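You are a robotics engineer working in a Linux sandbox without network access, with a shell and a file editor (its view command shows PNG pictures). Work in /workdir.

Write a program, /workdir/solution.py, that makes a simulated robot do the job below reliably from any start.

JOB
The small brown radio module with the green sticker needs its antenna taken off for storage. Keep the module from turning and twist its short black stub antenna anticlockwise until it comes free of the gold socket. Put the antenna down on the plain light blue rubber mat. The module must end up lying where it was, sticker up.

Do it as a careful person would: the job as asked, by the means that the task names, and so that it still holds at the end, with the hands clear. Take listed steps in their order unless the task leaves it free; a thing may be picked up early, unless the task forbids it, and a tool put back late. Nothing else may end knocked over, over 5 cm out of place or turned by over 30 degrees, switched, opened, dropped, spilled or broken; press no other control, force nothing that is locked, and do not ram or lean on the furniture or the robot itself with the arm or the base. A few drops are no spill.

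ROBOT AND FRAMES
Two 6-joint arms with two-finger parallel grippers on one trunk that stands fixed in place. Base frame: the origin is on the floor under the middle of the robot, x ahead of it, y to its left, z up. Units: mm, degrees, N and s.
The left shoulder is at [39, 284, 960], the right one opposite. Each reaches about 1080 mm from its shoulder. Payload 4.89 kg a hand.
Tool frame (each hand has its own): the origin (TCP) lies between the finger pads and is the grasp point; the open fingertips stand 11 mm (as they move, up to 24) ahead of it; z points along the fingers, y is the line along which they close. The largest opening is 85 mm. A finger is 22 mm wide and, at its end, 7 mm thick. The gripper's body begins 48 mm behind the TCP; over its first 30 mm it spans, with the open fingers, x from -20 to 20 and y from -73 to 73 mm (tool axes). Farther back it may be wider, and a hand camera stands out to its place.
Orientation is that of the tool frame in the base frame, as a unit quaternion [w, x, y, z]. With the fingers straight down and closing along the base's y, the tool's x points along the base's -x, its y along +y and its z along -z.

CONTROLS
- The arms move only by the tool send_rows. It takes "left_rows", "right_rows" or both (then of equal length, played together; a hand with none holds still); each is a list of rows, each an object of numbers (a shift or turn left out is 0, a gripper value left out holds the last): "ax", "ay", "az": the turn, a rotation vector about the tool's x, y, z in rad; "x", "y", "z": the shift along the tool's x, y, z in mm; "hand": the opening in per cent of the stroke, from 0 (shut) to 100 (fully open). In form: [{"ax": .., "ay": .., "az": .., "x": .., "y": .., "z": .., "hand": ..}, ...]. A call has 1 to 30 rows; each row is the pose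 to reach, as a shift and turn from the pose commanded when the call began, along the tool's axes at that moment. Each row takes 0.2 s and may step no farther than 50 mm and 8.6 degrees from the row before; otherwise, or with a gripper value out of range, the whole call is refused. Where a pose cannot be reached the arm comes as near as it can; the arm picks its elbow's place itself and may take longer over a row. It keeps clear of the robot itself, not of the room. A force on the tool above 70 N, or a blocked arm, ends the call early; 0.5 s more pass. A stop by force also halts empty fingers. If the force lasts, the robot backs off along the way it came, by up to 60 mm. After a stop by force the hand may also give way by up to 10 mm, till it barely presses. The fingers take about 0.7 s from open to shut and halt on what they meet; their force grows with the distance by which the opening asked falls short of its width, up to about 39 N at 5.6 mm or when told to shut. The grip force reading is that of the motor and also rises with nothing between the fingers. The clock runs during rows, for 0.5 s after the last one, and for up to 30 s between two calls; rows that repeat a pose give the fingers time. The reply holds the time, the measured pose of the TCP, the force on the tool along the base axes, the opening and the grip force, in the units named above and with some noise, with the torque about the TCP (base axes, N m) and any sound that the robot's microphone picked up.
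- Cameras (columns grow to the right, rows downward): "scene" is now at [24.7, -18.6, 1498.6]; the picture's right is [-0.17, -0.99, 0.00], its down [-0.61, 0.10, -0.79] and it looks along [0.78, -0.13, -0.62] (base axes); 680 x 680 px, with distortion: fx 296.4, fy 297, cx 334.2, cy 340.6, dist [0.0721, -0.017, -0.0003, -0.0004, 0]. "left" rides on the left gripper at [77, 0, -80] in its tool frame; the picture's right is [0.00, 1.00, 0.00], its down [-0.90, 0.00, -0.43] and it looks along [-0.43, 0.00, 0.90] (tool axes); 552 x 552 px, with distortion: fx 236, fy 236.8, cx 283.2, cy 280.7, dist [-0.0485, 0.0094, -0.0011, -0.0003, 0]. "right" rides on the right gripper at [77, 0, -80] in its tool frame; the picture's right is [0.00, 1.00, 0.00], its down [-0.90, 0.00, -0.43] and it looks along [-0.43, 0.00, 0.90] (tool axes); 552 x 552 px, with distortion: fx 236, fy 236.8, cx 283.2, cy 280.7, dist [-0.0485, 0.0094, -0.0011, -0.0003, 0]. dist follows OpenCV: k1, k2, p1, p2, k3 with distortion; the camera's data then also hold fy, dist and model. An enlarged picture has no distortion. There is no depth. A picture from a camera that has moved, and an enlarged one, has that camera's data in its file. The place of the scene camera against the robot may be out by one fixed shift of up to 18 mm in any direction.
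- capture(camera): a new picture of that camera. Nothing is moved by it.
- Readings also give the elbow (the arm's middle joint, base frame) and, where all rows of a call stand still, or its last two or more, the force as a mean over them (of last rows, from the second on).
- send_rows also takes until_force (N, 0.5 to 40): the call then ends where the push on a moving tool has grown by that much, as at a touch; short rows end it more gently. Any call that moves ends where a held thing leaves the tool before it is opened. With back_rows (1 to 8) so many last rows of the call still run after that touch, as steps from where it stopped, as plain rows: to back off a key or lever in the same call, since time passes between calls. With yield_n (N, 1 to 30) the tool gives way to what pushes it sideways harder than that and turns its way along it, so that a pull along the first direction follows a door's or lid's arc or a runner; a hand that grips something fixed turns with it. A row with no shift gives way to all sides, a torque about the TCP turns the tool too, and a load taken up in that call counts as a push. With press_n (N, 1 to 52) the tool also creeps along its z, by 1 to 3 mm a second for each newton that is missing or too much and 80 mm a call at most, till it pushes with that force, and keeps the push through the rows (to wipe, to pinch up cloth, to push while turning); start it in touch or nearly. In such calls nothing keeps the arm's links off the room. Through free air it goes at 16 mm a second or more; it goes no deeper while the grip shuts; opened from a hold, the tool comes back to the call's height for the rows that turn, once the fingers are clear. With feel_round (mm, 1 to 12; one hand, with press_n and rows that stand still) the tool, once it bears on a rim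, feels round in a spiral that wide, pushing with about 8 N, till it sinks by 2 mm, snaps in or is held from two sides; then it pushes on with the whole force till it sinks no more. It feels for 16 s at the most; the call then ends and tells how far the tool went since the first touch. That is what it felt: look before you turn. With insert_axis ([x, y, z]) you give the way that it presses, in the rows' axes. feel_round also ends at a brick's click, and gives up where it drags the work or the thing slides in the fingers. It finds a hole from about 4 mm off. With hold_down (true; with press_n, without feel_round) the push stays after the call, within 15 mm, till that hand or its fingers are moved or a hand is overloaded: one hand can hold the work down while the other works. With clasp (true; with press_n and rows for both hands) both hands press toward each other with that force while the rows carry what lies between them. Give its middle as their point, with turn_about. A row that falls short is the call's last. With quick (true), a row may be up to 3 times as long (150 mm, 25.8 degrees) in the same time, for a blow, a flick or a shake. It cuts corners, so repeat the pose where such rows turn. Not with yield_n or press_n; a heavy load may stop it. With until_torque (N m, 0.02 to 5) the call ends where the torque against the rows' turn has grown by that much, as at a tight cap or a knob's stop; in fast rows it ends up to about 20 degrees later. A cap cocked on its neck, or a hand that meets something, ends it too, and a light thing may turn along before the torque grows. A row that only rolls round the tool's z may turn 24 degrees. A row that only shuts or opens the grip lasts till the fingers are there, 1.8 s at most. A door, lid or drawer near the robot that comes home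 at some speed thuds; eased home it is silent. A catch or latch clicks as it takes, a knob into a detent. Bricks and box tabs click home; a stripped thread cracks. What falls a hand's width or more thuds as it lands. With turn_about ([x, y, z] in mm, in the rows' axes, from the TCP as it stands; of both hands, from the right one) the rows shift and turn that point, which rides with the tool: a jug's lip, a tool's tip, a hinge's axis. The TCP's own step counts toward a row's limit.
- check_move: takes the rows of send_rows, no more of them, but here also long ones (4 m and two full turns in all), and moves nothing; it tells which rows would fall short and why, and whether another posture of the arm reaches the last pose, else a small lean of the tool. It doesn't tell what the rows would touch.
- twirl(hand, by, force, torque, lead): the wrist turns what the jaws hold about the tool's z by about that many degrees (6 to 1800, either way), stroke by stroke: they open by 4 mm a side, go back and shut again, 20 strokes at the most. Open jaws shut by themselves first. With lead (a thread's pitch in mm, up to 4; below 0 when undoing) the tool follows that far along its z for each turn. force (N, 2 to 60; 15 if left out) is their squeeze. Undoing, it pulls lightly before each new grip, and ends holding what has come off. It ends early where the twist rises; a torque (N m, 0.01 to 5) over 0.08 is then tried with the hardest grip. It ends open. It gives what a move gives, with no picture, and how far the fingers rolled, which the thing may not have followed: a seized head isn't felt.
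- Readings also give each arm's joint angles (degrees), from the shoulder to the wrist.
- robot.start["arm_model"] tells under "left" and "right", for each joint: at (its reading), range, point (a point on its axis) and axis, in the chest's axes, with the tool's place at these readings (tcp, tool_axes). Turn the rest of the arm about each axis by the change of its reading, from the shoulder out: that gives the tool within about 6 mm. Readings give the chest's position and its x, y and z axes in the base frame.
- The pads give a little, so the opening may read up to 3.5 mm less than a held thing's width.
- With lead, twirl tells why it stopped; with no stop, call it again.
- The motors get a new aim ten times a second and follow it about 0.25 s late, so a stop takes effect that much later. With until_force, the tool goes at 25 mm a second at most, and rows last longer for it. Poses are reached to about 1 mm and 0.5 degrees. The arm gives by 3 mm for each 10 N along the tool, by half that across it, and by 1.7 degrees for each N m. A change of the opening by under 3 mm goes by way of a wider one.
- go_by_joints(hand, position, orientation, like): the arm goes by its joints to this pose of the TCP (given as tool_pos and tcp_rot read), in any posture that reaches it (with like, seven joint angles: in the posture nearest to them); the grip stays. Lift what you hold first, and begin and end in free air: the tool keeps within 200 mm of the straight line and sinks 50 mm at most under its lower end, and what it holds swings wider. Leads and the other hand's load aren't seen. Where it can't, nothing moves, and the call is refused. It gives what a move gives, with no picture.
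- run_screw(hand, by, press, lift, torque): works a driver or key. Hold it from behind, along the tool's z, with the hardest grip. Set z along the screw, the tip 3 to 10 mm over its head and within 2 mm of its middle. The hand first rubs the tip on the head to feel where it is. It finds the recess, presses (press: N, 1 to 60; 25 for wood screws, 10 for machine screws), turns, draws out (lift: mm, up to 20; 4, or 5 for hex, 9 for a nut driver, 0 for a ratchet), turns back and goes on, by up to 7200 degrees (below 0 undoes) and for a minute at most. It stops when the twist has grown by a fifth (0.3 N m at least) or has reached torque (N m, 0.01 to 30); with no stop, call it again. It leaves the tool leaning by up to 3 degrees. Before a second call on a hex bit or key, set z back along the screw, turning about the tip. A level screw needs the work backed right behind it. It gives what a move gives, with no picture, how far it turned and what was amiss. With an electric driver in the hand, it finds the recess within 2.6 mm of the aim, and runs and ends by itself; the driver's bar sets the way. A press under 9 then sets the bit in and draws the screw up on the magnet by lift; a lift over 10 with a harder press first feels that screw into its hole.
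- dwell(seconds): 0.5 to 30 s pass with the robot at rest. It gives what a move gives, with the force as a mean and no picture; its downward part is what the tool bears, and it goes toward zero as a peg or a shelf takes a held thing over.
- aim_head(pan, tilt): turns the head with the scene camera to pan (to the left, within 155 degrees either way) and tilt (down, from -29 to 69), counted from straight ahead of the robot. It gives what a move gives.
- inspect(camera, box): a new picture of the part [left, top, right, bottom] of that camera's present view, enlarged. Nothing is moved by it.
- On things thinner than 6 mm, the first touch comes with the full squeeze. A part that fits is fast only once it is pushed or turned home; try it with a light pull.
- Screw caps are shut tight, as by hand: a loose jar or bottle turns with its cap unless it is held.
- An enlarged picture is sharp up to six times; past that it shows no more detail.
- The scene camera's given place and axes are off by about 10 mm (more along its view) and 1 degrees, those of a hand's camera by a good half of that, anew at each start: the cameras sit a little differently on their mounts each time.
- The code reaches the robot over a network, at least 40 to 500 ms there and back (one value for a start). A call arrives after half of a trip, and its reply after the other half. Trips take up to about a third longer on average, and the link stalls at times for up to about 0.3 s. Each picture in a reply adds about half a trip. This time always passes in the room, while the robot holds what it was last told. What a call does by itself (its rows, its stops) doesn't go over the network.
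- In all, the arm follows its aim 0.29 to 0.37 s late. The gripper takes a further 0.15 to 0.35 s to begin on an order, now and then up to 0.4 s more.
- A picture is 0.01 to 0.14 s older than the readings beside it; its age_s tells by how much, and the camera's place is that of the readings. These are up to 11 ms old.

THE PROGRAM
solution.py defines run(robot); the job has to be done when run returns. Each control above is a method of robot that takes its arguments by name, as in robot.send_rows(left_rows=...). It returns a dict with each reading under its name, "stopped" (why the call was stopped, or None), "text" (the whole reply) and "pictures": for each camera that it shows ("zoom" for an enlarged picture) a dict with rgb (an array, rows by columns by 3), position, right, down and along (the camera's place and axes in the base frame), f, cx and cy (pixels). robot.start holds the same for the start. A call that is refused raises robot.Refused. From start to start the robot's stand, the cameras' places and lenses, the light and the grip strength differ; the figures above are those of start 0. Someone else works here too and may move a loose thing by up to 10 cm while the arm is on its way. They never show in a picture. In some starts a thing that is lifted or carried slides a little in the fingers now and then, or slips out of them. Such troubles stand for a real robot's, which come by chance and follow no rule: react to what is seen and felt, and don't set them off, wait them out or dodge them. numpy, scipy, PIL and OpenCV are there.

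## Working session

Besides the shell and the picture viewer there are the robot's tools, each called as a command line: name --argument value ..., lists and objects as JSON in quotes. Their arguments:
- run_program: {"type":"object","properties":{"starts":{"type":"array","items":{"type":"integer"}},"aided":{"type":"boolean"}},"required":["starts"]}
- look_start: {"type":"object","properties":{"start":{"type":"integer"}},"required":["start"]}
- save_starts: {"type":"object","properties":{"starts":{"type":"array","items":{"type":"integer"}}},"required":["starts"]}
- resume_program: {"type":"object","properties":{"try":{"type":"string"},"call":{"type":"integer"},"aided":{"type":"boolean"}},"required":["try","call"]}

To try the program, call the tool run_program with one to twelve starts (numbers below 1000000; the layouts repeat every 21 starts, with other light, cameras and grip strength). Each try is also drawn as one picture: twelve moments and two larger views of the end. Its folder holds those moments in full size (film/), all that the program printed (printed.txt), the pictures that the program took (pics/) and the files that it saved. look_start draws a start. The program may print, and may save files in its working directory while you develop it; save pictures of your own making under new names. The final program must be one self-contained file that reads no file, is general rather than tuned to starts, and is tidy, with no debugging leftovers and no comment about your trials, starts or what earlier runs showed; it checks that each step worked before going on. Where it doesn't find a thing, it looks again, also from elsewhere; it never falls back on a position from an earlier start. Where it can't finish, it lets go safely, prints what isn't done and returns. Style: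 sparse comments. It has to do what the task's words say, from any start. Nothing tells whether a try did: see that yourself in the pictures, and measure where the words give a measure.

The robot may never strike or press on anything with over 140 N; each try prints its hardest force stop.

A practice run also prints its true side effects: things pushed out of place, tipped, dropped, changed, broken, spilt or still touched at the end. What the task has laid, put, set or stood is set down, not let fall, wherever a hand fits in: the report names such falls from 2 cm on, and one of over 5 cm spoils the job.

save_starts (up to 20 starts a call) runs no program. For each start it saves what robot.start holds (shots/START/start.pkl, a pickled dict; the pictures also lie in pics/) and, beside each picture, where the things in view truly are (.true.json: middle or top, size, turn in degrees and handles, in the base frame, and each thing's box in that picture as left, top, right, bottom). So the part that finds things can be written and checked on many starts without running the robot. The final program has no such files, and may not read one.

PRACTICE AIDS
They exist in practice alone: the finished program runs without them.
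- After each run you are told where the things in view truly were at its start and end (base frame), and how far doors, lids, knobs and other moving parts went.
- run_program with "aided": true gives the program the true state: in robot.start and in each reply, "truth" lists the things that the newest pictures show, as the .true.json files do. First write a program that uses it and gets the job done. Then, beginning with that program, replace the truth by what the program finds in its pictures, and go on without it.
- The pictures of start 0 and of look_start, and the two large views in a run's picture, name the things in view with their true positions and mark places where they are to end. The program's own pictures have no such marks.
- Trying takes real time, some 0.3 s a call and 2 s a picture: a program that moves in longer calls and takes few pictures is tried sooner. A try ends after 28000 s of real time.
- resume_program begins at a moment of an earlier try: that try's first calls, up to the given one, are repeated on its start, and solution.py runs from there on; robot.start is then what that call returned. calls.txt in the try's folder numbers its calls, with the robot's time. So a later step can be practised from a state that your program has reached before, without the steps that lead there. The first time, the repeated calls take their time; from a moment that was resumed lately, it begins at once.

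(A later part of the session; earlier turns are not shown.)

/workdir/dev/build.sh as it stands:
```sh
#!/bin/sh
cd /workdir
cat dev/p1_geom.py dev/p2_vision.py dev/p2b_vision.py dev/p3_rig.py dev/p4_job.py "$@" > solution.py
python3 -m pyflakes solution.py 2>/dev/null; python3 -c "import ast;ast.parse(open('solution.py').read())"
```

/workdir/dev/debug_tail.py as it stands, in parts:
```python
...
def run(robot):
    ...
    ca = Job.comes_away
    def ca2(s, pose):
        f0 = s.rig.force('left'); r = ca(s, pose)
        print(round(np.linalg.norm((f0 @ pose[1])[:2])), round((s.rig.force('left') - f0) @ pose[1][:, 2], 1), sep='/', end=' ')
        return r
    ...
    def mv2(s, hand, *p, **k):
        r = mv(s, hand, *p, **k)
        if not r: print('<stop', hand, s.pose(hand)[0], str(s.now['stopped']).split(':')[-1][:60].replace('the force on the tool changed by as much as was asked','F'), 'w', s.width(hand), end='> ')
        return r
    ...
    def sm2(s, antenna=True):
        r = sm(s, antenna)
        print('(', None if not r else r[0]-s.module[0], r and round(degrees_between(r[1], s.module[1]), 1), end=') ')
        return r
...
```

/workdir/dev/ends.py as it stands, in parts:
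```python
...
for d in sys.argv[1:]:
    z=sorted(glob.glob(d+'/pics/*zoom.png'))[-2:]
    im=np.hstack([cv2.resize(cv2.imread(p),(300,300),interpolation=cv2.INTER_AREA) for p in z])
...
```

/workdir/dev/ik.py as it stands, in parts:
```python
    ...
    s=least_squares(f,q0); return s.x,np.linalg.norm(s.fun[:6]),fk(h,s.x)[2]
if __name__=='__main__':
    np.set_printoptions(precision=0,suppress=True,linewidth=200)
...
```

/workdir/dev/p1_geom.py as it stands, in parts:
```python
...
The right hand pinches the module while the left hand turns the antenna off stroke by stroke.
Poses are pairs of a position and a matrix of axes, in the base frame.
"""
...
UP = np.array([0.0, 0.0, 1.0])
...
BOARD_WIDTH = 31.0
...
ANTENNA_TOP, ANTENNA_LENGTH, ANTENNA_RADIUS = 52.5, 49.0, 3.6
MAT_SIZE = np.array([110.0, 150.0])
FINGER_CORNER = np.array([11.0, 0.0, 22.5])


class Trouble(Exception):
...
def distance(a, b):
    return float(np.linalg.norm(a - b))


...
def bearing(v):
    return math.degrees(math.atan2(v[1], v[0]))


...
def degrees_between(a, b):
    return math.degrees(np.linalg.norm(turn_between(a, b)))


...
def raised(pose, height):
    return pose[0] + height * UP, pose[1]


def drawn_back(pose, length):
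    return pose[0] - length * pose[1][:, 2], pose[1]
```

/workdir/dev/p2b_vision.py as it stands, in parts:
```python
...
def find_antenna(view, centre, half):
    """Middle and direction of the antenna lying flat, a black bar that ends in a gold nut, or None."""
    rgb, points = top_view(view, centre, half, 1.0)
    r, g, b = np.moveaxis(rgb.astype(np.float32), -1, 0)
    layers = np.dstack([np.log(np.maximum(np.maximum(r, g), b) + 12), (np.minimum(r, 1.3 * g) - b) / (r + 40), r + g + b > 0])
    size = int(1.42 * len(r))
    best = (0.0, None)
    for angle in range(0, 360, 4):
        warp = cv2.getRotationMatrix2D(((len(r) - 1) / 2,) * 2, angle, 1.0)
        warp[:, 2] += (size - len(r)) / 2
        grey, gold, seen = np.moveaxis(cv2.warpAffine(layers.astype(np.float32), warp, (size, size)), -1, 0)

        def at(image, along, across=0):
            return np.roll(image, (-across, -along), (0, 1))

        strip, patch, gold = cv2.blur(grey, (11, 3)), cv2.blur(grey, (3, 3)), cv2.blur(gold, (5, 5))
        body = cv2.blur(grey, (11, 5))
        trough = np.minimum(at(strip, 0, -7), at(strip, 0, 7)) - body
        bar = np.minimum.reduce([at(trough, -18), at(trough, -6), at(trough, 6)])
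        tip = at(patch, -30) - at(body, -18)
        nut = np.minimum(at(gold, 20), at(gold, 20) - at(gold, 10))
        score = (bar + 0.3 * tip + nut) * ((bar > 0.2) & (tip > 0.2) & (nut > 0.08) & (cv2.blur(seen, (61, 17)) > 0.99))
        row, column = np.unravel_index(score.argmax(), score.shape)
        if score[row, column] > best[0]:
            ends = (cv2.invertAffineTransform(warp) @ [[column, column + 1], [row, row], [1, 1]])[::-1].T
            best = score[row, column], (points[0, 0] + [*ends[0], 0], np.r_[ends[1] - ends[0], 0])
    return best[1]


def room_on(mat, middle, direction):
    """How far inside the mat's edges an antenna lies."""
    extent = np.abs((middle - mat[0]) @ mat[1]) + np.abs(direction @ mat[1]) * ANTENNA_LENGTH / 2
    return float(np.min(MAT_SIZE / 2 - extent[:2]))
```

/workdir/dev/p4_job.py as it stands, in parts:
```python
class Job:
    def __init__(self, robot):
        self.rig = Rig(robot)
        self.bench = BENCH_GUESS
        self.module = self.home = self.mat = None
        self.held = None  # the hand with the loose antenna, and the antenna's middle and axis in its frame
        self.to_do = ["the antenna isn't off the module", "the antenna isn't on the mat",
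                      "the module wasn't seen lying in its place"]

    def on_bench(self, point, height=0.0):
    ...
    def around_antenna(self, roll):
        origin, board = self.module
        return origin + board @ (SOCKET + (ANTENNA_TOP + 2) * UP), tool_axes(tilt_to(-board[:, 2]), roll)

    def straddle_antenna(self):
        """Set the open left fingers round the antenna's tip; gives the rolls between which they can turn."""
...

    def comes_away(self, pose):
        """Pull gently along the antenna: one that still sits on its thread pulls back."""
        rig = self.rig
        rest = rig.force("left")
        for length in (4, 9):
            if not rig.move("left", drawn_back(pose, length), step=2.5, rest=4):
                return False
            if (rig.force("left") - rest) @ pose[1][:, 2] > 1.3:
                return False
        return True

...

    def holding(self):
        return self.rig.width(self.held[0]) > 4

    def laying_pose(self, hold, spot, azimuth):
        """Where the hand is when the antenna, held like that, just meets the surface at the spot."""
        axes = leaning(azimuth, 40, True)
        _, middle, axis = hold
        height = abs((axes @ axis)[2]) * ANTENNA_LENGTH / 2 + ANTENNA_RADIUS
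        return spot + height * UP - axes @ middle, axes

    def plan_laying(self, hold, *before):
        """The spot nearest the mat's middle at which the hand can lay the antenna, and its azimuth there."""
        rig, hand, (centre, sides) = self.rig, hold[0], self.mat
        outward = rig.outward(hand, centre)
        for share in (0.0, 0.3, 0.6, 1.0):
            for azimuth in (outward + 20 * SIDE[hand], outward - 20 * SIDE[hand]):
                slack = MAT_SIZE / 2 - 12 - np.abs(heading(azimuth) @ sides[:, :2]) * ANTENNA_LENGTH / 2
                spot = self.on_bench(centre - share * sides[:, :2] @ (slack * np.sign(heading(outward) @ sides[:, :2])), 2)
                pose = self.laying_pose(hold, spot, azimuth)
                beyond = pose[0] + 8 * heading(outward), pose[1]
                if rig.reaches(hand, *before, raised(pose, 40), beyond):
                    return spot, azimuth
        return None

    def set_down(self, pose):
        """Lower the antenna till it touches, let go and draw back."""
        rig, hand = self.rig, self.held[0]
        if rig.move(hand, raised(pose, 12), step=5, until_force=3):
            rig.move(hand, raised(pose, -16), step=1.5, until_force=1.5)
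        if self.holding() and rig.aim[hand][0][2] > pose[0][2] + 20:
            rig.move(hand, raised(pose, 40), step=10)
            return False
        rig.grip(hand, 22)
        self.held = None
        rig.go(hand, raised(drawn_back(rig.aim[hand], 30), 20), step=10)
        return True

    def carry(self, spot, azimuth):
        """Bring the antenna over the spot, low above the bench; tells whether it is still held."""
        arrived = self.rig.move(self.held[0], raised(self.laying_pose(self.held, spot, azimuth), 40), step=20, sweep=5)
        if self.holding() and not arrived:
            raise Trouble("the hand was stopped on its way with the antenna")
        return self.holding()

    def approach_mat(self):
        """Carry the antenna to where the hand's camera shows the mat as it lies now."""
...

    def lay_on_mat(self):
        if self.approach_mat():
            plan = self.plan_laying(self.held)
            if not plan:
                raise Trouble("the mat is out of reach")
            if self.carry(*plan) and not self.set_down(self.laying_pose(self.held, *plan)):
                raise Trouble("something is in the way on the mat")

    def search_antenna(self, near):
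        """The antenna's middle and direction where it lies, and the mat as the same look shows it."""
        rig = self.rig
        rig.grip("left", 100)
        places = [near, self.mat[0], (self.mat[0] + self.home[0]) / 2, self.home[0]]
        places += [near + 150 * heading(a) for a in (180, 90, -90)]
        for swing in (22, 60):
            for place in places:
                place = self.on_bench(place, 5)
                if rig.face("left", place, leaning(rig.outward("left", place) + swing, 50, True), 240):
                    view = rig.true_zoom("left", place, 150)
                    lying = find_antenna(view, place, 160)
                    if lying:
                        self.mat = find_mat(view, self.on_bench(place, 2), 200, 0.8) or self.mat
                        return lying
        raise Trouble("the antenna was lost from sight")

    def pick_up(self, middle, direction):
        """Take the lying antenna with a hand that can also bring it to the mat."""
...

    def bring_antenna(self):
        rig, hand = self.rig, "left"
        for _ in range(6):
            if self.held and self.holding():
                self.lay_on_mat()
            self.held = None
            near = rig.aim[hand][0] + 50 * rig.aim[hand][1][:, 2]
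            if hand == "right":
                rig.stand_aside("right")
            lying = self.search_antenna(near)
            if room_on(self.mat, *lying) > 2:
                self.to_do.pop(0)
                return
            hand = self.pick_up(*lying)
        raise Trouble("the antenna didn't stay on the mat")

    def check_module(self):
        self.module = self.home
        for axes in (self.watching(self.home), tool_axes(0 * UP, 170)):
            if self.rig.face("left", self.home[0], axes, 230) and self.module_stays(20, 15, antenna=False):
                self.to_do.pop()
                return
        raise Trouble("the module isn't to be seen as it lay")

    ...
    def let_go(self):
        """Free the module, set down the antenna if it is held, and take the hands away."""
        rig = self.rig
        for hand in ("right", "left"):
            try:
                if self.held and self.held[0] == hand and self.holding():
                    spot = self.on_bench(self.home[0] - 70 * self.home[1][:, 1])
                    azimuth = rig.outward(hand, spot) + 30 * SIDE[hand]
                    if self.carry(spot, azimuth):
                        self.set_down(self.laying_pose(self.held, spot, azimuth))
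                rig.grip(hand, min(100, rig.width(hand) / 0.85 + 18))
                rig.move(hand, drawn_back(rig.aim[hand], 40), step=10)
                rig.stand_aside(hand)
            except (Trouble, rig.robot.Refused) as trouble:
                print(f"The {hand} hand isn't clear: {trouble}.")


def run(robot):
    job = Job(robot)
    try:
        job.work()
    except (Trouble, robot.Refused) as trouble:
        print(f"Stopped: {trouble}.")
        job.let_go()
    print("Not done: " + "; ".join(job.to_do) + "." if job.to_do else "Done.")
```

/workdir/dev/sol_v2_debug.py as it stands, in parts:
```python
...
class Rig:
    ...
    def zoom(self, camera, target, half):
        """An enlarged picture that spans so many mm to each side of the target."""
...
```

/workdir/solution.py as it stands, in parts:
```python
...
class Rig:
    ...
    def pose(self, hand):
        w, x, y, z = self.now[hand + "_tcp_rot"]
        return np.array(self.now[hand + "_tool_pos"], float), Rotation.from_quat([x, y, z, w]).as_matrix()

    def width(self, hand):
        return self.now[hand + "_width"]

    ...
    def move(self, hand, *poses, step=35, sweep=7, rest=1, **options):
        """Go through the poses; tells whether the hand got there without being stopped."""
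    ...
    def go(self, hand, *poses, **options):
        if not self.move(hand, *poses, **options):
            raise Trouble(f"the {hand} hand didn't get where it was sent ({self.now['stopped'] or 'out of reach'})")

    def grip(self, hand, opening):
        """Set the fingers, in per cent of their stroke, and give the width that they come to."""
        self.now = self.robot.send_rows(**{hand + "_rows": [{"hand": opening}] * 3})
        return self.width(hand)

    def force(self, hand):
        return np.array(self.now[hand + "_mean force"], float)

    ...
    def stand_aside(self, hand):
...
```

View /tmp/ends.png

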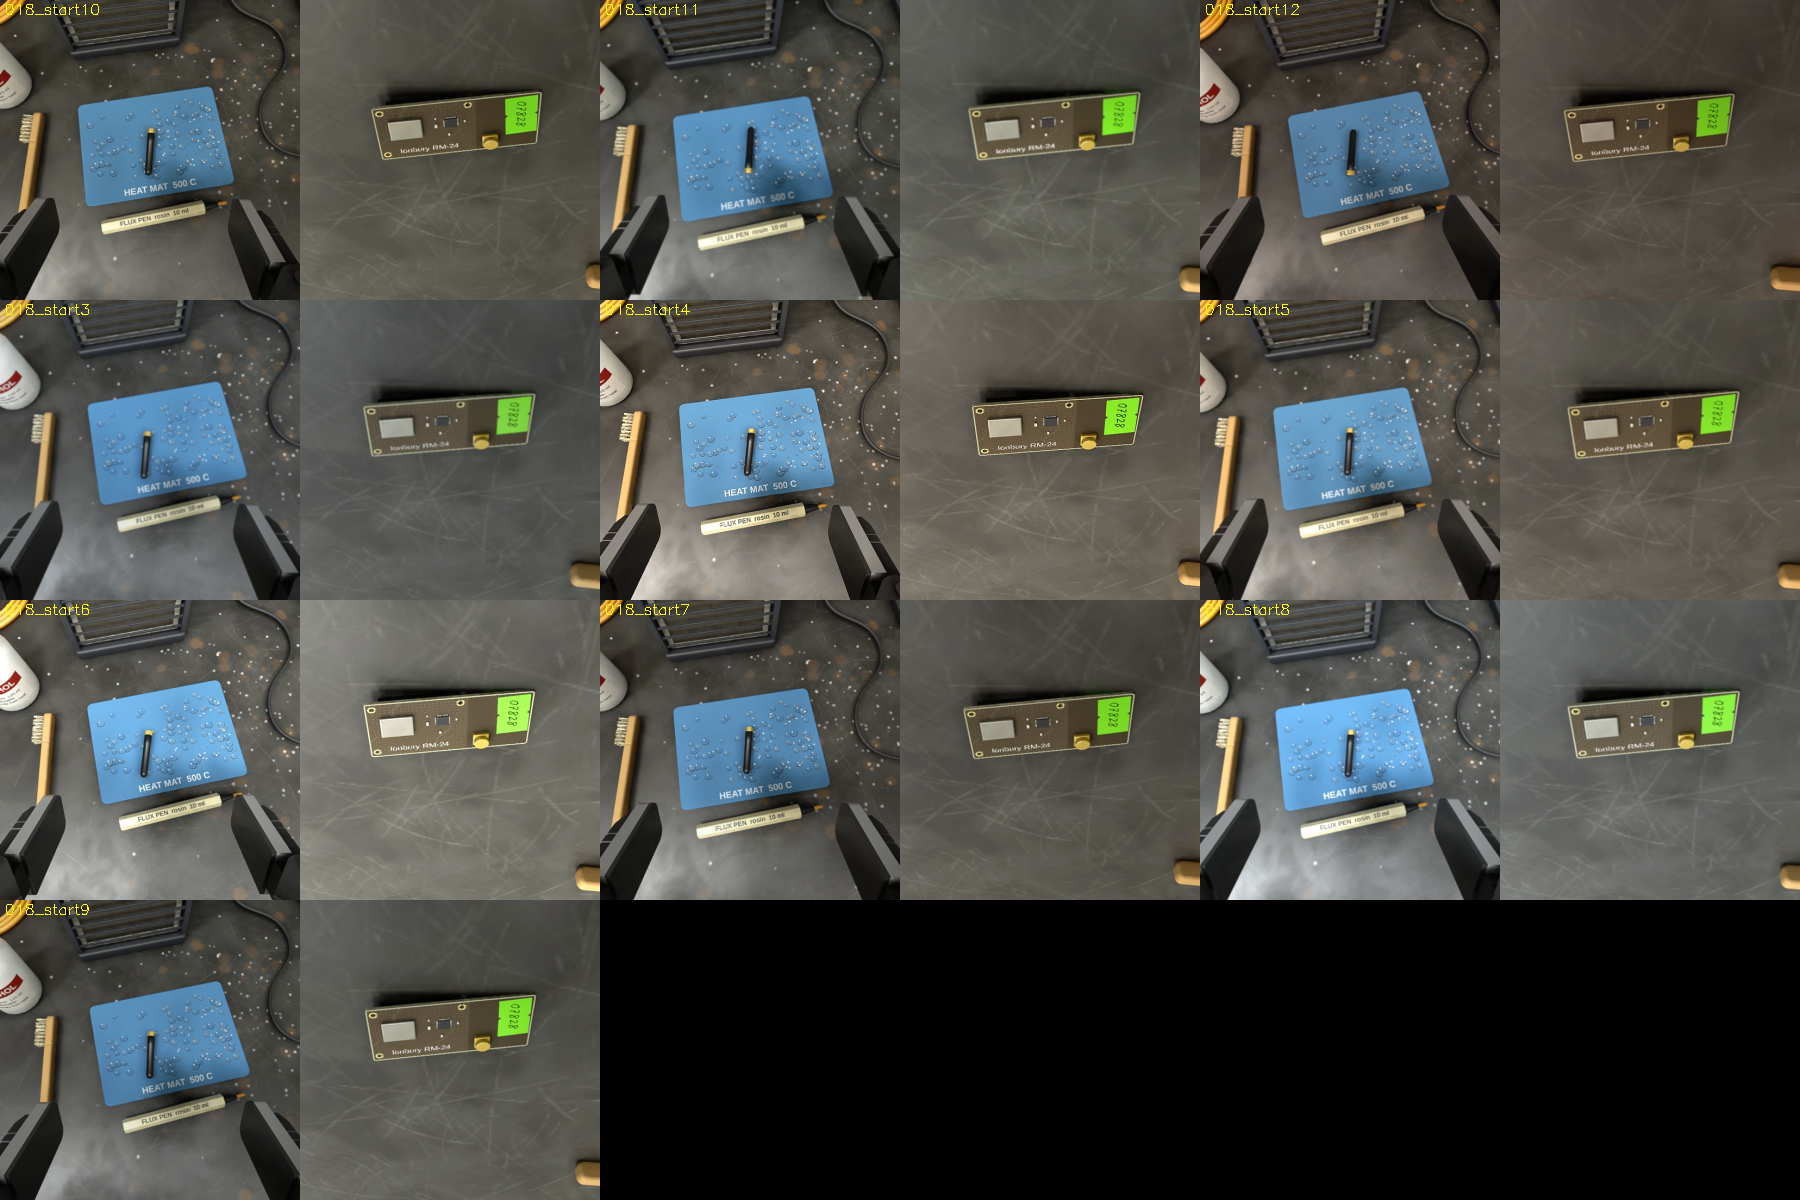

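View /tmp/m.png

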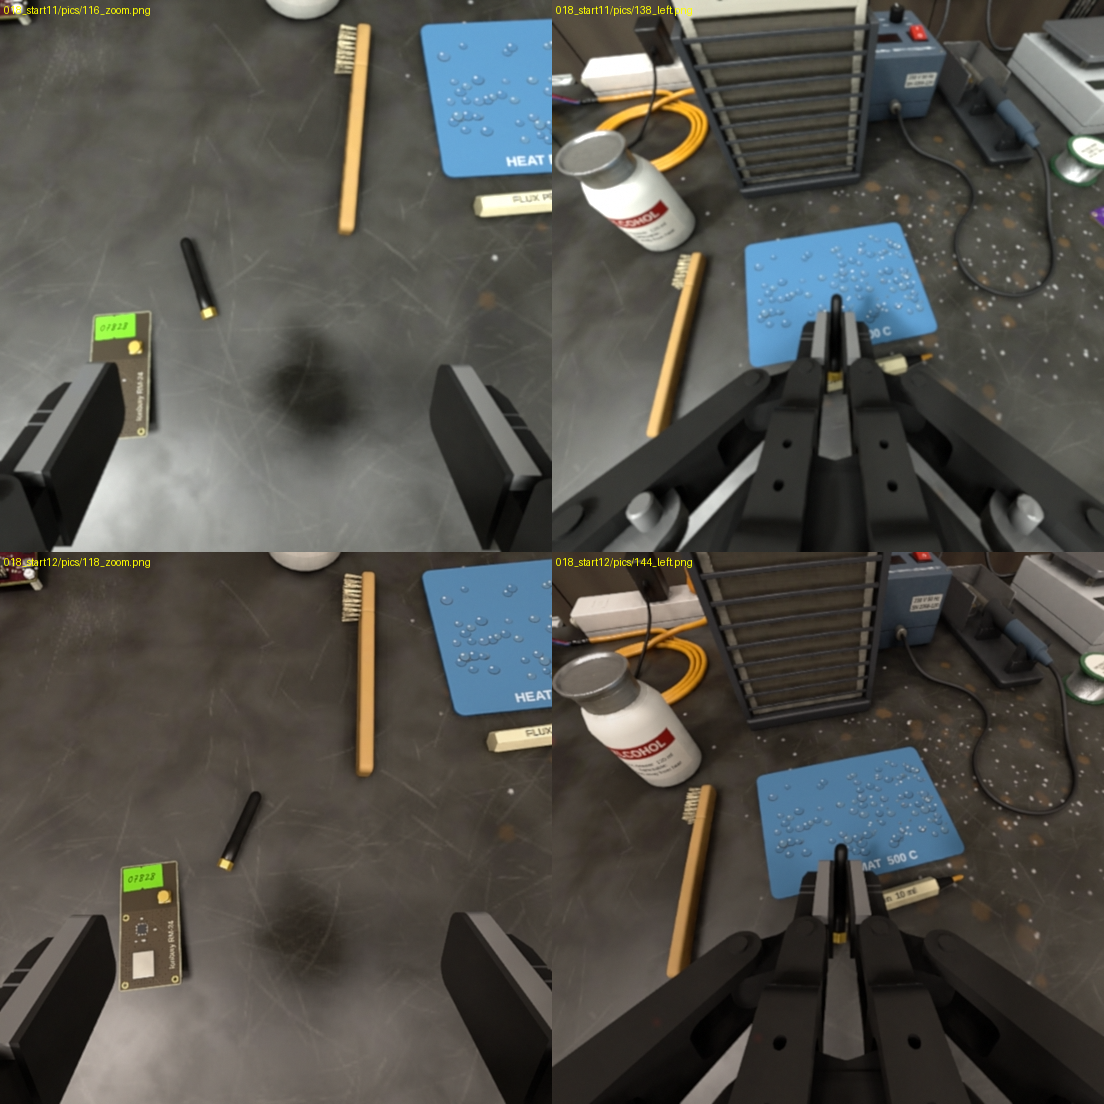

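```bash
cd /workdir && cat > dev/ant_test.py <<'EOF'
import sys,pickle,json,time,glob,re
src=''.join(open('/workdir/dev/'+f).read() for f in ('p1_geom.py','p2_vision.py','p2b_vision.py'))
src=src.replace("            best = score[row, column],","            global INFO; INFO = np.array([x[row, column] for x in (score, bar, tip, nut, body)])\n            best = score[row, column],")
exec(src)
np.set_printoptions(precision=2,suppress=True)
def load(p):
    v=json.load(open(p[:-4]+'.json')); v={k:(np.array(x) if isinstance(x,list) else x) for k,x in v.items()}; v['rgb']=cv2.imread(p)[...,::-1].copy(); return v
def centre(v):
    d=v['along']+v['right']*(276-v['cx'])/v['f']+v['down']*(276-v['cy'])/v['f']
    return v['position']+d*(804-v['position'][2])/d[2]
if __name__=='__main__':
  for d in sys.argv[1:]:
    for p in sorted(glob.glob(d+'/pics/*zoom.png')):
        v=load(p)
        if v['rgb'].shape[0]!=552 or v['f']>620: continue
        t=time.time(); INFO=None; r=find_antenna(v,centre(v),160)
        print(p.replace('runs/','').replace('/pics',''),r and (r[0][:2].round(),round(bearing(r[1]))),INFO,round(time.time()-t,1))
EOF
python3 dev/ant_test.py runs/018_start* runs/013_start*
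```

```text
018_start10/125_zoom.png (array([891., -75.]), -10) [1.38 0.71 0.96 0.39 4.25] 0.4
018_start11/116_zoom.png (array([839.,  83.]), -162) [1.43 0.87 0.92 0.29 3.75] 0.4
018_start11/150_zoom.png (array([ 952., -137.]), 166) [2.24 1.39 1.46 0.42 3.68] 0.3
018_start12/118_zoom.png (array([839.,  25.]), 154) [1.23 0.68 0.79 0.3  3.67] 0.3
018_start12/157_zoom.png (array([ 952., -173.]), 166) [2.19 1.31 1.47 0.44 3.51] 0.3
018_start3/124_zoom.png (array([ 936., -166.]), -14) [1.23 0.65 0.9  0.31 4.54] 0.3
018_start4/122_zoom.png (array([889., -73.]), -14) [1.32 0.71 0.96 0.32 4.45] 0.3
018_start5/123_zoom.png (array([ 943., -138.]), -14) [1.32 0.68 0.96 0.36 4.51] 0.4
018_start6/129_zoom.png (array([ 942., -164.]), -18) [1.44 0.72 1.03 0.41 4.56] 0.4
018_start7/123_zoom.png (array([892., -85.]), -14) [1.39 0.74 0.99 0.35 4.33] 0.4
018_start8/123_zoom.png (array([ 947., -129.]), -14) [1.26 0.69 0.77 0.34 4.66] 0.4
018_start9/136_zoom.png (array([ 939., -166.]), -14) [1.34 0.67 0.94 0.38 4.39] 0.4
013_start1/012_zoom.png (array([902.,  25.]), -2) [0.6  0.42 0.3  0.09 3.65] 0.4
013_start10/012_zoom.png (array([907.,  32.]), -2) [0.71 0.51 0.4  0.09 3.6 ] 0.4
013_start11/012_zoom.png (array([942., -25.]), -2) [0.7  0.51 0.34 0.09 3.64] 0.3
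013_start12/012_zoom.png (array([1081., -110.]), 82) [0.75 0.59 0.24 0.09 3.91] 0.4
013_start2/012_zoom.png (array([956., -24.]), -2) [0.7  0.5  0.4  0.08 3.92] 0.4
013_start3/012_zoom.png (array([970., -78.]), -2) [0.63 0.44 0.28 0.11 4.03] 0.4
013_start4/012_zoom.png (array([1024.,  -18.]), 78) [0.52 0.37 0.21 0.09 4.03] 0.3
013_start5/012_zoom.png (array([956., -17.]), -2) [0.59 0.41 0.34 0.08 3.56] 0.3
013_start6/012_zoom.png (array([959., -73.]), -6) [0.65 0.5  0.24 0.08 4.02] 0.3
013_start7/012_zoom.png (array([ 848., -137.]), -94) [0.5  0.22 0.38 0.17 4.25] 0.3
013_start8/012_zoom.png (array([943., -23.]), -6) [0.63 0.48 0.23 0.08 3.77] 0.3
013_start9/012_zoom.png (array([954., -75.]), -2) [0.68 0.49 0.32 0.1  3.81] 0.4
```

```bash
cd /workdir && python3 - <<'EOF'
s=open('dev/p2b_vision.py').read()
s=s.replace("best = (0.0, None)","best = (0.9, None)").replace("(bar > 0.2) & (tip > 0.2) & (nut > 0.08)","(bar > 0.25) & (tip > 0.2) & (nut > 0.14)")
open('dev/p2b_vision.py','w').write(s)
s=open('dev/p4_job.py').read()
a=s.index('    def comes_away('); b=s.index('    def holding(')
s=s[:a]+'''    def comes_away(self, pose, rest):
        """Pull gently along the antenna: one that still sits on its thread pulls back."""
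        rig = self.rig
        for length in (4, 9):
            if not rig.move("left", drawn_back(pose, length), step=2.5, rest=4):
                return rig.width("left") < 4
            if (rig.force("left") - rest) @ pose[1][:, 2] > 1.2:
                return False
        return True

    def unscrew(self):
        rig = self.rig
        first, last = self.straddle_antenna()
        (position, begin), (_, end) = self.around_antenna(first), self.around_antenna(last)
        for _ in range(30):
            rig.go("left", (position, begin), sweep=22, rest=4)
            rest = rig.force("left")
            if not 4 < rig.grip("left", 0) < 11:
                raise Trouble("the antenna isn't between the fingers")
            rig.go("left", (position, end), sweep=14, rest=4)
            side_load = end[:, :2] @ ((rig.force("left") - rest) @ end[:, :2])
            if self.comes_away((position, end), rest):
                self.held = "left", (2 + ANTENNA_LENGTH / 2) * UP, UP
                del self.undone["off"]
                rig.move("left", drawn_back((position, end), 20), step=5)
                return
            rig.go("left", (position, end), step=2.5)
            rig.grip("left", 19)
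            if abs(rig.width("right") - BOARD_WIDTH) > 3.5:
                raise Trouble("the module slipped from the right hand")
            position = position + np.clip(0.12 * side_load, -0.6, 0.6)  # toward the true axis
        raise Trouble("the antenna doesn't come free")

'''+s[b:]
s=s.replace('''        self.to_do = ["the antenna isn't off the module", "the antenna isn't on the mat",
                      "the module wasn't seen lying in its place"]
''','''        self.undone = {"off": "the antenna isn't off the module", "laid": "the antenna isn't laid on the mat",
                       "home": "the module wasn't seen lying in its place"}
''')
s=s.replace('''                self.to_do.pop()
''','''                del self.undone["home"]
''')
s=s.replace('''"; ".join(job.to_do) + "." if job.to_do else''','''"; ".join(job.undone.values()) + "." if job.undone else''')
a=s.index('    def bring_antenna('); b=s.index('    def check_module(')
s=s[:a]+'''    def bring_antenna(self):
        rig, hand = self.rig, "left"
        for _ in range(7):
            laid = self.holding() and self.lay_on_mat()
            self.held = None
            near = rig.aim[hand][0] + 30 * rig.aim[hand][1][:, 2]
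            if hand == "right":
                rig.stand_aside("right")
            lying = self.search_antenna(near)
            if laid and room_on(self.mat, *lying) > 2:
                del self.undone["laid"]
                return
            hand = self.pick_up(*lying)
        raise Trouble("the antenna didn't stay on the mat")

'''+s[b:]
s=s.replace('''        return self.rig.width(self.held[0]) > 4''','''        return bool(self.held) and self.rig.width(self.held[0]) > 4''')
s=s.replace("if self.held and self.held[0] == hand and self.holding():","if self.holding() and self.held[0] == hand:")
a=s.index('    def lay_on_mat('); b=s.index('    def search_antenna(')
s=s[:a]+'''    def lay_on_mat(self):
        """Tells whether the antenna was set down, rather than lost on the way."""
        if not self.approach_mat():
            return False
        plan = self.plan_laying(self.held)
        if not plan:
            raise Trouble("the mat is out of reach")
        return self.carry(*plan) and self.set_down(self.laying_pose(self.held, *plan))

'''+s[b:]
a=s.index('    def set_down('); b=s.index('    def carry(')
s=s[:a]+'''    def set_down(self, pose):
        """Lower the antenna till it touches, let go and draw back; tells whether it was held till then."""
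        rig, hand = self.rig, self.held[0]
        if rig.move(hand, raised(pose, 12), step=5, until_force=3):
            rig.move(hand, raised(pose, -18), step=1.5, until_force=1.5)
        kept = self.holding()
        rig.grip(hand, 22)
        self.held = None
        rig.go(hand, raised(drawn_back(rig.aim[hand], 30), 20), step=10)
        return kept

'''+s[b:]
s=s.replace("azimuth), 40)","azimuth), CARRY_HEIGHT)").replace("raised(pose, 40), beyond","raised(pose, CARRY_HEIGHT), beyond")
open('dev/p4_job.py','w').write(s)
s=open('dev/p1_geom.py').read()
s=s.replace("FINGER_CORNER = np.array([11.0, 0.0, 22.5])\n","FINGER_CORNER = np.array([11.0, 0.0, 22.5])\nCARRY_HEIGHT = 30.0\n")
open('dev/p1_geom.py','w').write(s)
s=open('dev/debug_tail.py').read()
s=s.replace("def ca2(s, pose):","def ca2(s, pose, rest):").replace("f0 = s.rig.force('left'); r = ca(s, pose)","f0 = s.rig.force('left') - rest; r = ca(s, pose, rest)").replace("(s.rig.force('left') - f0)","(s.rig.force('left') - rest)")
s=s.replace("        print('(', None if not r else r[0]-s.module[0], r and round(degrees_between(r[1], s.module[1]), 1), end=') ')","        if not r or distance(r[0], s.module[0]) > 2.5: print('(', None if not r else r[0]-s.module[0], end=') ')")
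s=s.replace("        if not r: print('<stop'","        if not r and not (hand == 'right' and abs(s.pose(hand)[0][2] - 823) < 1): print('<stop'")
open('dev/debug_tail.py','w').write(s)
EOF
dev/build.sh dev/debug_tail.py; grep -n "CARRY_HEIGHT" solution.py; tail -32 solution.py | head -30
```

```text
29:CARRY_HEIGHT = 30.0
630:                if rig.reaches(hand, *before, raised(pose, CARRY_HEIGHT), beyond):
647:        arrived = self.rig.move(self.held[0], raised(self.laying_pose(self.held, spot, azimuth), CARRY_HEIGHT), step=20, sweep=5)
660:                if rig.reaches(hand, raised(self.laying_pose(self.held, spot, azimuth), CARRY_HEIGHT)):
    import traceback, time
    np.set_printoptions(precision=1, suppress=True, linewidth=200)
    def wrap(cls, name, show):
        f = getattr(cls, name)
        def g(self, *a, **k):
            r = f(self, *a, **k)
            show(self, name, a, r)
            return r
        setattr(cls, name, g)
    def brief(s, n, a, r):
        print(f"{s.rig.now['time']:.0f}s", n, r if isinstance(r, (bool, str, tuple)) else '', end='; ')
    for n in ('survey', 'survey_anew', 'pinch', 'unscrew', 'approach_mat', 'set_down', 'search_antenna', 'pick_up', 'check_module'):
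        wrap(Job, n, brief)
    ca = Job.comes_away
    def ca2(s, pose, rest):
        f0 = s.rig.force('left') - rest; r = ca(s, pose, rest)
        print(round(np.linalg.norm((f0 @ pose[1])[:2])), round((s.rig.force('left') - rest) @ pose[1][:, 2], 1), sep='/', end=' ')
        return r
    Job.comes_away = ca2
    mv = Rig.move
    def mv2(s, hand, *p, **k):
        r = mv(s, hand, *p, **k)
        if not r and not (hand == 'right' and abs(s.pose(hand)[0][2] - 823) < 1): print('<stop', hand, s.pose(hand)[0], str(s.now['stopped']).split(':')[-1][:60].replace('the force on the tool changed by as much as was asked','F'), 'w', s.width(hand), end='> ')
        return r
    Rig.move = mv2
    sm = Job.sight_module
    def sm2(s, antenna=True):
        r = sm(s, antenna)
        if not r or distance(r[0], s.module[0]) > 2.5: print('(', None if not r else r[0]-s.module[0], end=') ')
        return r
```

run_program --starts '[13,14,15,16,17,18,19,20,21,22,23,24]'

```text
start 13: the program ran to its end; ended at 215 s after 107 calls; force stops 0; side effects: none; picture: runs/019_start13/film.png
truly, at the start (base frame, mm): radio module middle [741.0, 180.0, 805.0], turned 0.0 degrees; stub antenna middle [757.0, 171.0, 832.0], turned 0.0 degrees; coin cell marked C middle [865.0, 528.0, 802.0], turned 30.0 degrees; blue repair board middle [740.0, -300.0, 801.0], turned -90.0 degrees; coin cell marked B middle [853.0, 564.0, 802.0], turned 30.0 degrees; dark red radio development board middle [998.0, 304.0, 808.0], turned 2.0 degrees; mini USB plug middle [996.0, 374.0, 811.0], turned -178.0 degrees; coin cell marked A middle [865.0, 600.0, 802.0], turned 30.0 degrees; flux pen middle [826.0, -86.0, 806.0], turned -88.0 degrees; flux brush middle [881.0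, 46.0, 806.0], turned -10.0 degrees; black USB lead middle [1047.0, 455.0, 818.0]; alcohol dispenser middle [990.0, 65.0, 842.0], turned -90.0 degrees; red computer serial wire middle [1074.0, 345.0, 806.0]; white computer serial wire middle [1076.0, 345.0, 806.0]; yellow computer serial wire middle [1077.0, 345.0, 807.0]; bronze pocket drive middle [970.0, 590.0, 804.0], turned -78.0 degrees
truly, at the end (base frame, mm): radio module middle [742.0, 178.0, 805.0], turned 3.0 degrees
truly, parts that move: soldering station switch turns from -12 (shut) to 12 (open) degrees: -12 at the start, -12 to -12 on the way, -12 at the end; inner whip antenna turns from 0 (shut) to 90 (open) degrees: 87.9 at the start, 87.9 to 87.9 on the way, 87.9 at the end
32s survey True; 53s pinch True; 3/3.4 1/5.2 2/4.8 1/4.7 1/2.9 2/4.6 0/0.4 164s unscrew ; 184s approach_mat True; <stop left [883.7 -82.6 835.6]  F; the  w 8.2> 196s set_down True; 201s search_antenna (array([898.7, -84.3, 802.9]), array([ 1. , -0.2,  0. ])); 208s check_module ; Done.

start 14: the program ran to its end; ended at 207 s after 107 calls; force stops 0; side effects: none; picture: runs/019_start14/film.png
truly, at the start (base frame, mm): radio module middle [791.0, 130.0, 805.0], turned 0.0 degrees; stub antenna middle [807.0, 121.0, 832.0], turned 0.0 degrees; blue repair board middle [790.0, -350.0, 801.0], turned -90.0 degrees; flux pen middle [876.0, -136.0, 806.0], turned -88.0 degrees
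truly, at the end (base frame, mm): radio module middle [792.0, 128.0, 805.0], turned 1.0 degrees
truly, parts that move: soldering station switch turns from -12 (shut) to 12 (open) degrees: -12 at the start, -12 to -12 on the way, -12 at the end; inner whip antenna turns from 0 (shut) to 90 (open) degrees: 87.9 at the start, 87.9 to 87.9 on the way, 87.9 at the end
31s survey True; ( [ 1.1 -2.1 -1. ]) 51s pinch True; ( [0.1 2.  1.7]) 8/3.6 7/2.1 4/3.6 5/3.3 4/3.6 3/3.1 2/-0.3 159s unscrew ; 178s approach_mat True; <stop left [ 932.4 -130.8  836.1]  F; the  w 7.9> 190s set_down True; 194s search_antenna (array([ 944.3, -132.7,  803.6]), array([ 1. , -0.2,  0. ])); 201s check_module ; Done.

start 15: the program ran to its end; ended at 203 s after 111 calls; force stops 0; side effects: none; picture: runs/019_start15/film.png
truly, at the start (base frame, mm): radio module middle [791.0, 130.0, 805.0], turned 0.0 degrees; blue repair board middle [790.0, -350.0, 801.0], turned -90.0 degrees; stub antenna middle [807.0, 121.0, 832.0], turned 0.0 degrees; flux pen middle [876.0, -136.0, 806.0], turned -88.0 degrees; blue heat mat middle [950.0, -135.0, 801.0], turned -90.0 degrees
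truly, at the end (base frame, mm): radio module middle [791.0, 130.0, 805.0], turned -1.0 degrees
truly, parts that move: fume fan switch turns from -12 (shut) to 12 (open) degrees: -12 at the start, -12 to -12 on the way, -12 at the end; soldering station switch turns from -12 (shut) to 12 (open) degrees: -12 at the start, -12 to -12 on the way, -12 at the end; inner whip antenna turns from 0 (shut) to 90 (open) degrees: 87.9 at the start, 87.9 to 87.9 on the way, 87.9 at the end
30s survey True; ( [ 0.8 -1.9 -2.2]) 51s pinch True; ( [0.  2.8 2.7]) 2/3.1 1/4.4 3/3.5 1/4.5 3/2.6 2/4.3 1/0.3 156s unscrew ; 176s approach_mat True; <stop left [ 929.9 -132.7  837. ]  F; the  w 8.2> 187s set_down True; 191s search_antenna (array([ 944.5, -136.3,  804. ]), array([ 1. , -0.2,  0. ])); 198s check_module ; Done.

start 16: the program ran to its end; ended at 183 s after 105 calls; force stops 0; side effects: none; picture: runs/019_start16/film.png
truly, at the start (base frame, mm): radio module middle [791.0, 130.0, 805.0], turned 0.0 degrees; blue repair board middle [790.0, -350.0, 801.0], turned -90.0 degrees; stub antenna middle [807.0, 121.0, 832.0], turned 0.0 degrees; flux pen middle [876.0, -136.0, 806.0], turned -88.0 degrees; purple pasted board middle [965.0, -460.0, 801.0], turned -78.0 degrees; soldering iron cord middle [1007.0, -303.0, 807.0]; blue heat mat middle [950.0, -135.0, 801.0], turned -90.0 degrees; solder reel middle [1045.0, -445.0, 813.0], turned -70.0 degrees; TARE key middle [911.0, -653.0, 822.0], slid to -0.0 (shut 0.0, open 2.0); parts scale middle [965.0, -615.0, 811.0], turned -90.0 degrees; clogged fume filter middle [1079.0, -122.0, 882.0], turned -90.0 degrees
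truly, at the end (base frame, mm): radio module middle [791.0, 130.0, 805.0], turned -1.0 degrees
truly, parts that move: TARE key slides from 0 (shut) to 2 (open) mm: -0 at the start, -0 to -0 on the way, -0 at the end; fume fan switch turns from -12 (shut) to 12 (open) degrees: -12 at the start, -12 to -12 on the way, -12 at the end; soldering station switch turns from -12 (shut) to 12 (open) degrees: -12 at the start, -12 to -12 on the way, -12 at the end
26s survey True; 43s pinch True; 3/2.2 1/3.3 1/3.5 1/3.1 0/3.9 0/3.9 0/0.1 139s unscrew ; 157s approach_mat True; <stop left [ 931.6 -130.   837.5]  F; the  w 8.0> 167s set_down True; 171s search_antenna (array([ 949.5, -132.4,  803.7]), array([ 1. , -0.2,  0. ])); 178s check_module ; Done.

start 17: the program ran to its end; ended at 226 s after 106 calls; force stops 0; side effects: none; picture: runs/019_start17/film.png
truly, at the start (base frame, mm): radio module middle [791.0, 130.0, 805.0], turned 0.0 degrees; stub antenna middle [807.0, 121.0, 832.0], turned 0.0 degrees; blue repair board middle [790.0, -350.0, 801.0], turned -90.0 degrees; flux pen middle [876.0, -136.0, 806.0], turned -88.0 degrees
truly, at the end (base frame, mm): radio module middle [791.0, 130.0, 805.0], turned 0.0 degrees
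truly, parts that move: fume fan switch turns from -12 (shut) to 12 (open) degrees: -12 at the start, -12 to -12 on the way, -12 at the end; soldering station switch turns from -12 (shut) to 12 (open) degrees: -12 at the start, -12 to -12 on the way, -12 at the end
35s survey True; 58s pinch True; 3/3.0 1/3.5 1/4.2 1/3.6 1/2.8 1/4.0 0/-0.1 173s unscrew ; 193s approach_mat True; <stop left [ 932.6 -128.4  836.4]  F; the  w 7.8> 206s set_down True; 211s search_antenna (array([ 948.9, -129.4,  803.4]), array([ 1. , -0.2,  0. ])); 219s check_module ; Done.

start 18: the program ran to its end; ended at 222 s after 107 calls; force stops 0; side effects: none; picture: runs/019_start18/film.png
truly, at the start (base frame, mm): radio module middle [791.0, 130.0, 805.0], turned 0.0 degrees; stub antenna middle [807.0, 121.0, 832.0], turned 0.0 degrees; blue repair board middle [790.0, -350.0, 801.0], turned -90.0 degrees
truly, at the end (base frame, mm): radio module middle [792.0, 131.0, 805.0], turned -2.0 degrees
truly, parts that move: soldering station switch turns from -12 (shut) to 12 (open) degrees: -12 at the start, -12 to -12 on the way, -12 at the end; inner whip antenna turns from 0 (shut) to 90 (open) degrees: 87.9 at the start, 87.9 to 87.9 on the way, 87.9 at the end
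35s survey True; 57s pinch True; 1/3.9 3/3.2 0/4.4 2/4.1 1/4.7 1/2.8 1/-0.0 170s unscrew ; 190s approach_mat True; <stop left [ 931.4 -130.8  836.4]  F; the  w 7.9> 202s set_down True; 207s search_antenna (array([ 946.2, -133.5,  804. ]), array([ 1. , -0.2,  0. ])); 215s check_module ; Done.

start 19: the program ran to its end; ended at 181 s after 106 calls; force stops 0; side effects: none; picture: runs/019_start19/film.png
truly, at the start (base frame, mm): radio module middle [791.0, 130.0, 805.0], turned 0.0 degrees; stub antenna middle [807.0, 121.0, 832.0], turned 0.0 degrees; blue repair board middle [790.0, -350.0, 801.0], turned -90.0 degrees; flux pen middle [876.0, -136.0, 806.0], turned -88.0 degrees; coin cell marked A middle [915.0, 550.0, 802.0], turned 30.0 degrees; mini USB plug middle [1046.0, 324.0, 811.0], turned -178.0 degrees; dark red radio development board middle [1048.0, 254.0, 808.0], turned 2.0 degrees
truly, at the end (base frame, mm): radio module middle [791.0, 130.0, 805.0], turned -1.0 degrees
truly, parts that move: soldering station switch turns from -12 (shut) to 12 (open) degrees: -12 at the start, -12 to -12 on the way, -12 at the end; inner whip antenna turns from 0 (shut) to 90 (open) degrees: 87.9 at the start, 87.9 to 87.9 on the way, 87.9 at the end; inner antenna swivel turns from 0 (shut) to 100 (open) degrees: -0 at the start, -0 to -0 on the way, -0 at the end
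26s survey True; 44s pinch True; 1/2.8 0/3.8 1/3.4 1/3.7 0/3.7 0/3.7 0/-0.2 140s unscrew ; 156s approach_mat True; <stop left [ 930.3 -131.2  836.7]  F; the  w 7.8> 166s set_down True; 170s search_antenna (array([ 943.6, -139.7,  803.9]), array([ 1. , -0.2,  0. ])); 176s check_module ; Done.

start 20: the program ran to its end; ended at 202 s after 104 calls; force stops 0; side effects: none; picture: runs/019_start20/film.png
truly, at the start (base frame, mm): radio module middle [791.0, 130.0, 805.0], turned 0.0 degrees; stub antenna middle [807.0, 121.0, 832.0], turned 0.0 degrees; blue repair board middle [790.0, -350.0, 801.0], turned -90.0 degrees; flux pen middle [876.0, -136.0, 806.0], turned -88.0 degrees
truly, at the end (base frame, mm): radio module middle [791.0, 130.0, 805.0], turned -2.0 degrees
truly, parts that move: inner whip antenna turns from 0 (shut) to 90 (open) degrees: 87.9 at the start, 87.9 to 87.9 on the way, 87.9 at the end; soldering station switch turns from -12 (shut) to 12 (open) degrees: -12 at the start, -12 to -12 on the way, -12 at the end
30s survey True; 50s pinch True; 1/4.7 0/3.6 2/4.5 1/3.5 1/4.4 1/4.9 0/0.2 157s unscrew ; 175s approach_mat True; <stop left [ 929.1 -130.4  836.7]  F; the  w 7.9> 186s set_down True; 190s search_antenna (array([ 942. , -132.6,  804.3]), array([ 1. , -0.2,  0. ])); 196s check_module ; Done.

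start 21: the program ran to its end; ended at 230 s after 145 calls; force stops 0; side effects: none; picture: runs/019_start21/film.png
truly, at the start (base frame, mm): radio module middle [791.0, 80.0, 805.0], turned 0.0 degrees; stub antenna middle [807.0, 71.0, 832.0], turned 0.0 degrees; blue repair board middle [790.0, -400.0, 801.0], turned -90.0 degrees; flux pen middle [876.0, -186.0, 806.0], turned -88.0 degrees
truly, at the end (base frame, mm): radio module middle [791.0, 80.0, 805.0], turned 1.0 degrees
truly, parts that move: iron heat knob turns from -120 (shut) to 120 (open) degrees: -0 at the start, -0 to -0 on the way, -0 at the end
30s survey True; 49s pinch True; 4/2.8 2/3.0 4/3.4 1/3.9 2/3.0 0/2.8 0/0.2 152s unscrew ; <stop left [821.8   1.7 876.4]  the held thing left the tool; the commanded pose is now the w 0.2> 164s approach_mat False; 212s search_antenna (array([820.2,  53.4, 804. ]), array([0., 1., 0.])); Stopped: the antenna lies out of reach.
Not done: the antenna isn't laid on the mat; the module wasn't seen lying in its place.

start 22: the program ran to its end; ended at 194 s after 107 calls; force stops 0; side effects: none; picture: runs/019_start22/film.png
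truly, at the start (base frame, mm): radio module middle [741.0, 180.0, 805.0], turned 0.0 degrees; blue repair board middle [740.0, -300.0, 801.0], turned -90.0 degrees; flux pen middle [826.0, -86.0, 806.0], turned -88.0 degrees; stub antenna middle [757.0, 171.0, 832.0], turned 0.0 degrees; blue heat mat middle [900.0, -85.0, 801.0], turned -90.0 degrees; flux brush middle [881.0, 46.0, 806.0], turned -10.0 degrees; soldering iron cord middle [957.0, -253.0, 807.0]; coin cell marked C middle [865.0, 528.0, 802.0], turned 30.0 degrees; clogged fume filter middle [1029.0, -72.0, 882.0], turned -90.0 degrees; coin cell marked B middle [853.0, 564.0, 802.0], turned 30.0 degrees; purple pasted board middle [915.0, -410.0, 801.0], turned -78.0 degrees; fume fan middle [1050.0, -72.0, 869.0], turned -90.0 degrees; coin cell marked A middle [865.0, 600.0, 802.0], turned 30.0 degrees; alcohol dispenser middle [990.0, 65.0, 842.0], turned -90.0 degrees; mini USB plug middle [996.0, 374.0, 811.0], turned -178.0 degrees; dark red radio development board middle [998.0, 304.0, 808.0], turned 2.0 degrees
truly, at the end (base frame, mm): radio module middle [742.0, 178.0, 805.0], turned 3.0 degrees
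truly, parts that move: soldering station switch turns from -12 (shut) to 12 (open) degrees: -12 at the start, -12 to -12 on the way, -12 at the end
29s survey True; 48s pinch True; 2/3.9 1/3.4 2/3.4 2/3.4 3/3.9 1/3.7 2/-0.1 148s unscrew ; 167s approach_mat True; <stop left [878.6 -83.3 837.2]  F; the  w 7.8> 178s set_down True; 182s search_antenna (array([895.3, -86.4, 803.7]), array([ 1. , -0.2,  0. ])); 189s check_module ; Done.

start 23: the program ran to its end; ended at 207 s after 105 calls; force stops 0; side effects: none; picture: runs/019_start23/film.png
truly, at the start (base frame, mm): radio module middle [791.0, 130.0, 805.0], turned 0.0 degrees; stub antenna middle [807.0, 121.0, 832.0], turned 0.0 degrees; blue repair board middle [790.0, -350.0, 801.0], turned -90.0 degrees; flux pen middle [876.0, -136.0, 806.0], turned -88.0 degrees; coin cell marked C middle [915.0, 478.0, 802.0], turned 30.0 degrees; coin cell marked B middle [903.0, 514.0, 802.0], turned 30.0 degrees; purple pasted board middle [965.0, -460.0, 801.0], turned -78.0 degrees; soldering iron cord middle [1007.0, -303.0, 807.0]; blue heat mat middle [950.0, -135.0, 801.0], turned -90.0 degrees; flux brush middle [931.0, -4.0, 806.0], turned -10.0 degrees; dark red radio development board middle [1048.0, 254.0, 808.0], turned 2.0 degrees; mini USB plug middle [1046.0, 324.0, 811.0], turned -178.0 degrees; coin cell marked A middle [915.0, 550.0, 802.0], turned 30.0 degrees
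truly, at the end (base frame, mm): radio module middle [791.0, 130.0, 805.0], turned 0.0 degrees
truly, parts that move: soldering station switch turns from -12 (shut) to 12 (open) degrees: -12 at the start, -12 to -12 on the way, -12 at the end
32s survey True; 52s pinch True; 3/3.6 3/2.3 2/3.8 3/4.5 3/5.3 2/3.0 1/0.3 158s unscrew ; 178s approach_mat True; <stop left [ 931.1 -130.6  837.5]  F; the  w 8.1> 190s set_down True; 195s search_antenna (array([ 950.5, -123.1,  803.5]), array([ 1. , -0.2,  0. ])); 200s check_module ; Done.

start 24: the program ran to its end; ended at 261 s after 165 calls; force stops 0; side effects: none; picture: runs/019_start24/film.png
truly, at the start (base frame, mm): radio module middle [791.0, 80.0, 805.0], turned 0.0 degrees; stub antenna middle [807.0, 71.0, 832.0], turned 0.0 degrees; blue repair board middle [790.0, -400.0, 801.0], turned -90.0 degrees; coin cell marked A middle [915.0, 500.0, 802.0], turned 30.0 degrees; mini USB plug middle [1046.0, 274.0, 811.0], turned -178.0 degrees; dark red radio development board middle [1048.0, 205.0, 808.0], turned 2.0 degrees
truly, at the end (base frame, mm): radio module middle [790.0, 80.0, 805.0], turned 0.0 degrees
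truly, parts that move: development board RESET button slides from 0 (shut) to 1 (open) mm: -0 at the start, -0 to -0 on the way, -0 at the end; BTN0 button slides from 0 (shut) to 1 (open) mm: -0 at the start, -0 to -0 on the way, -0 at the end; soldering station switch turns from -12 (shut) to 12 (open) degrees: -12 at the start, -12 to -12 on the way, -12 at the end; inner whip antenna turns from 0 (shut) to 90 (open) degrees: 87.9 at the start, 87.9 to 87.9 on the way, 87.9 at the end
30s survey True; 50s pinch True; 3/2.5 1/3.2 2/3.8 2/1.8 0/4.5 0/2.9 0/0.0 157s unscrew ; <stop left [863.2 -95.7 871.1]  the held thing left the tool; the commanded pose is now the w 0.1> 172s approach_mat False; 211s search_antenna (array([854.3, -86.3, 803.7]), array([0.8, 0.6, 0. ])); <stop left [850.1 -89.5 825.9]  F; the  w 23.6> 228s pick_up left; 232s approach_mat True; <stop left [ 935.7 -164.5  834.5]  F; the  w 7.7> 244s set_down True; 248s search_antenna (array([ 947.3, -167.4,  803.7]), array([ 1. , -0.2,  0. ])); 255s check_module ; Done.
```

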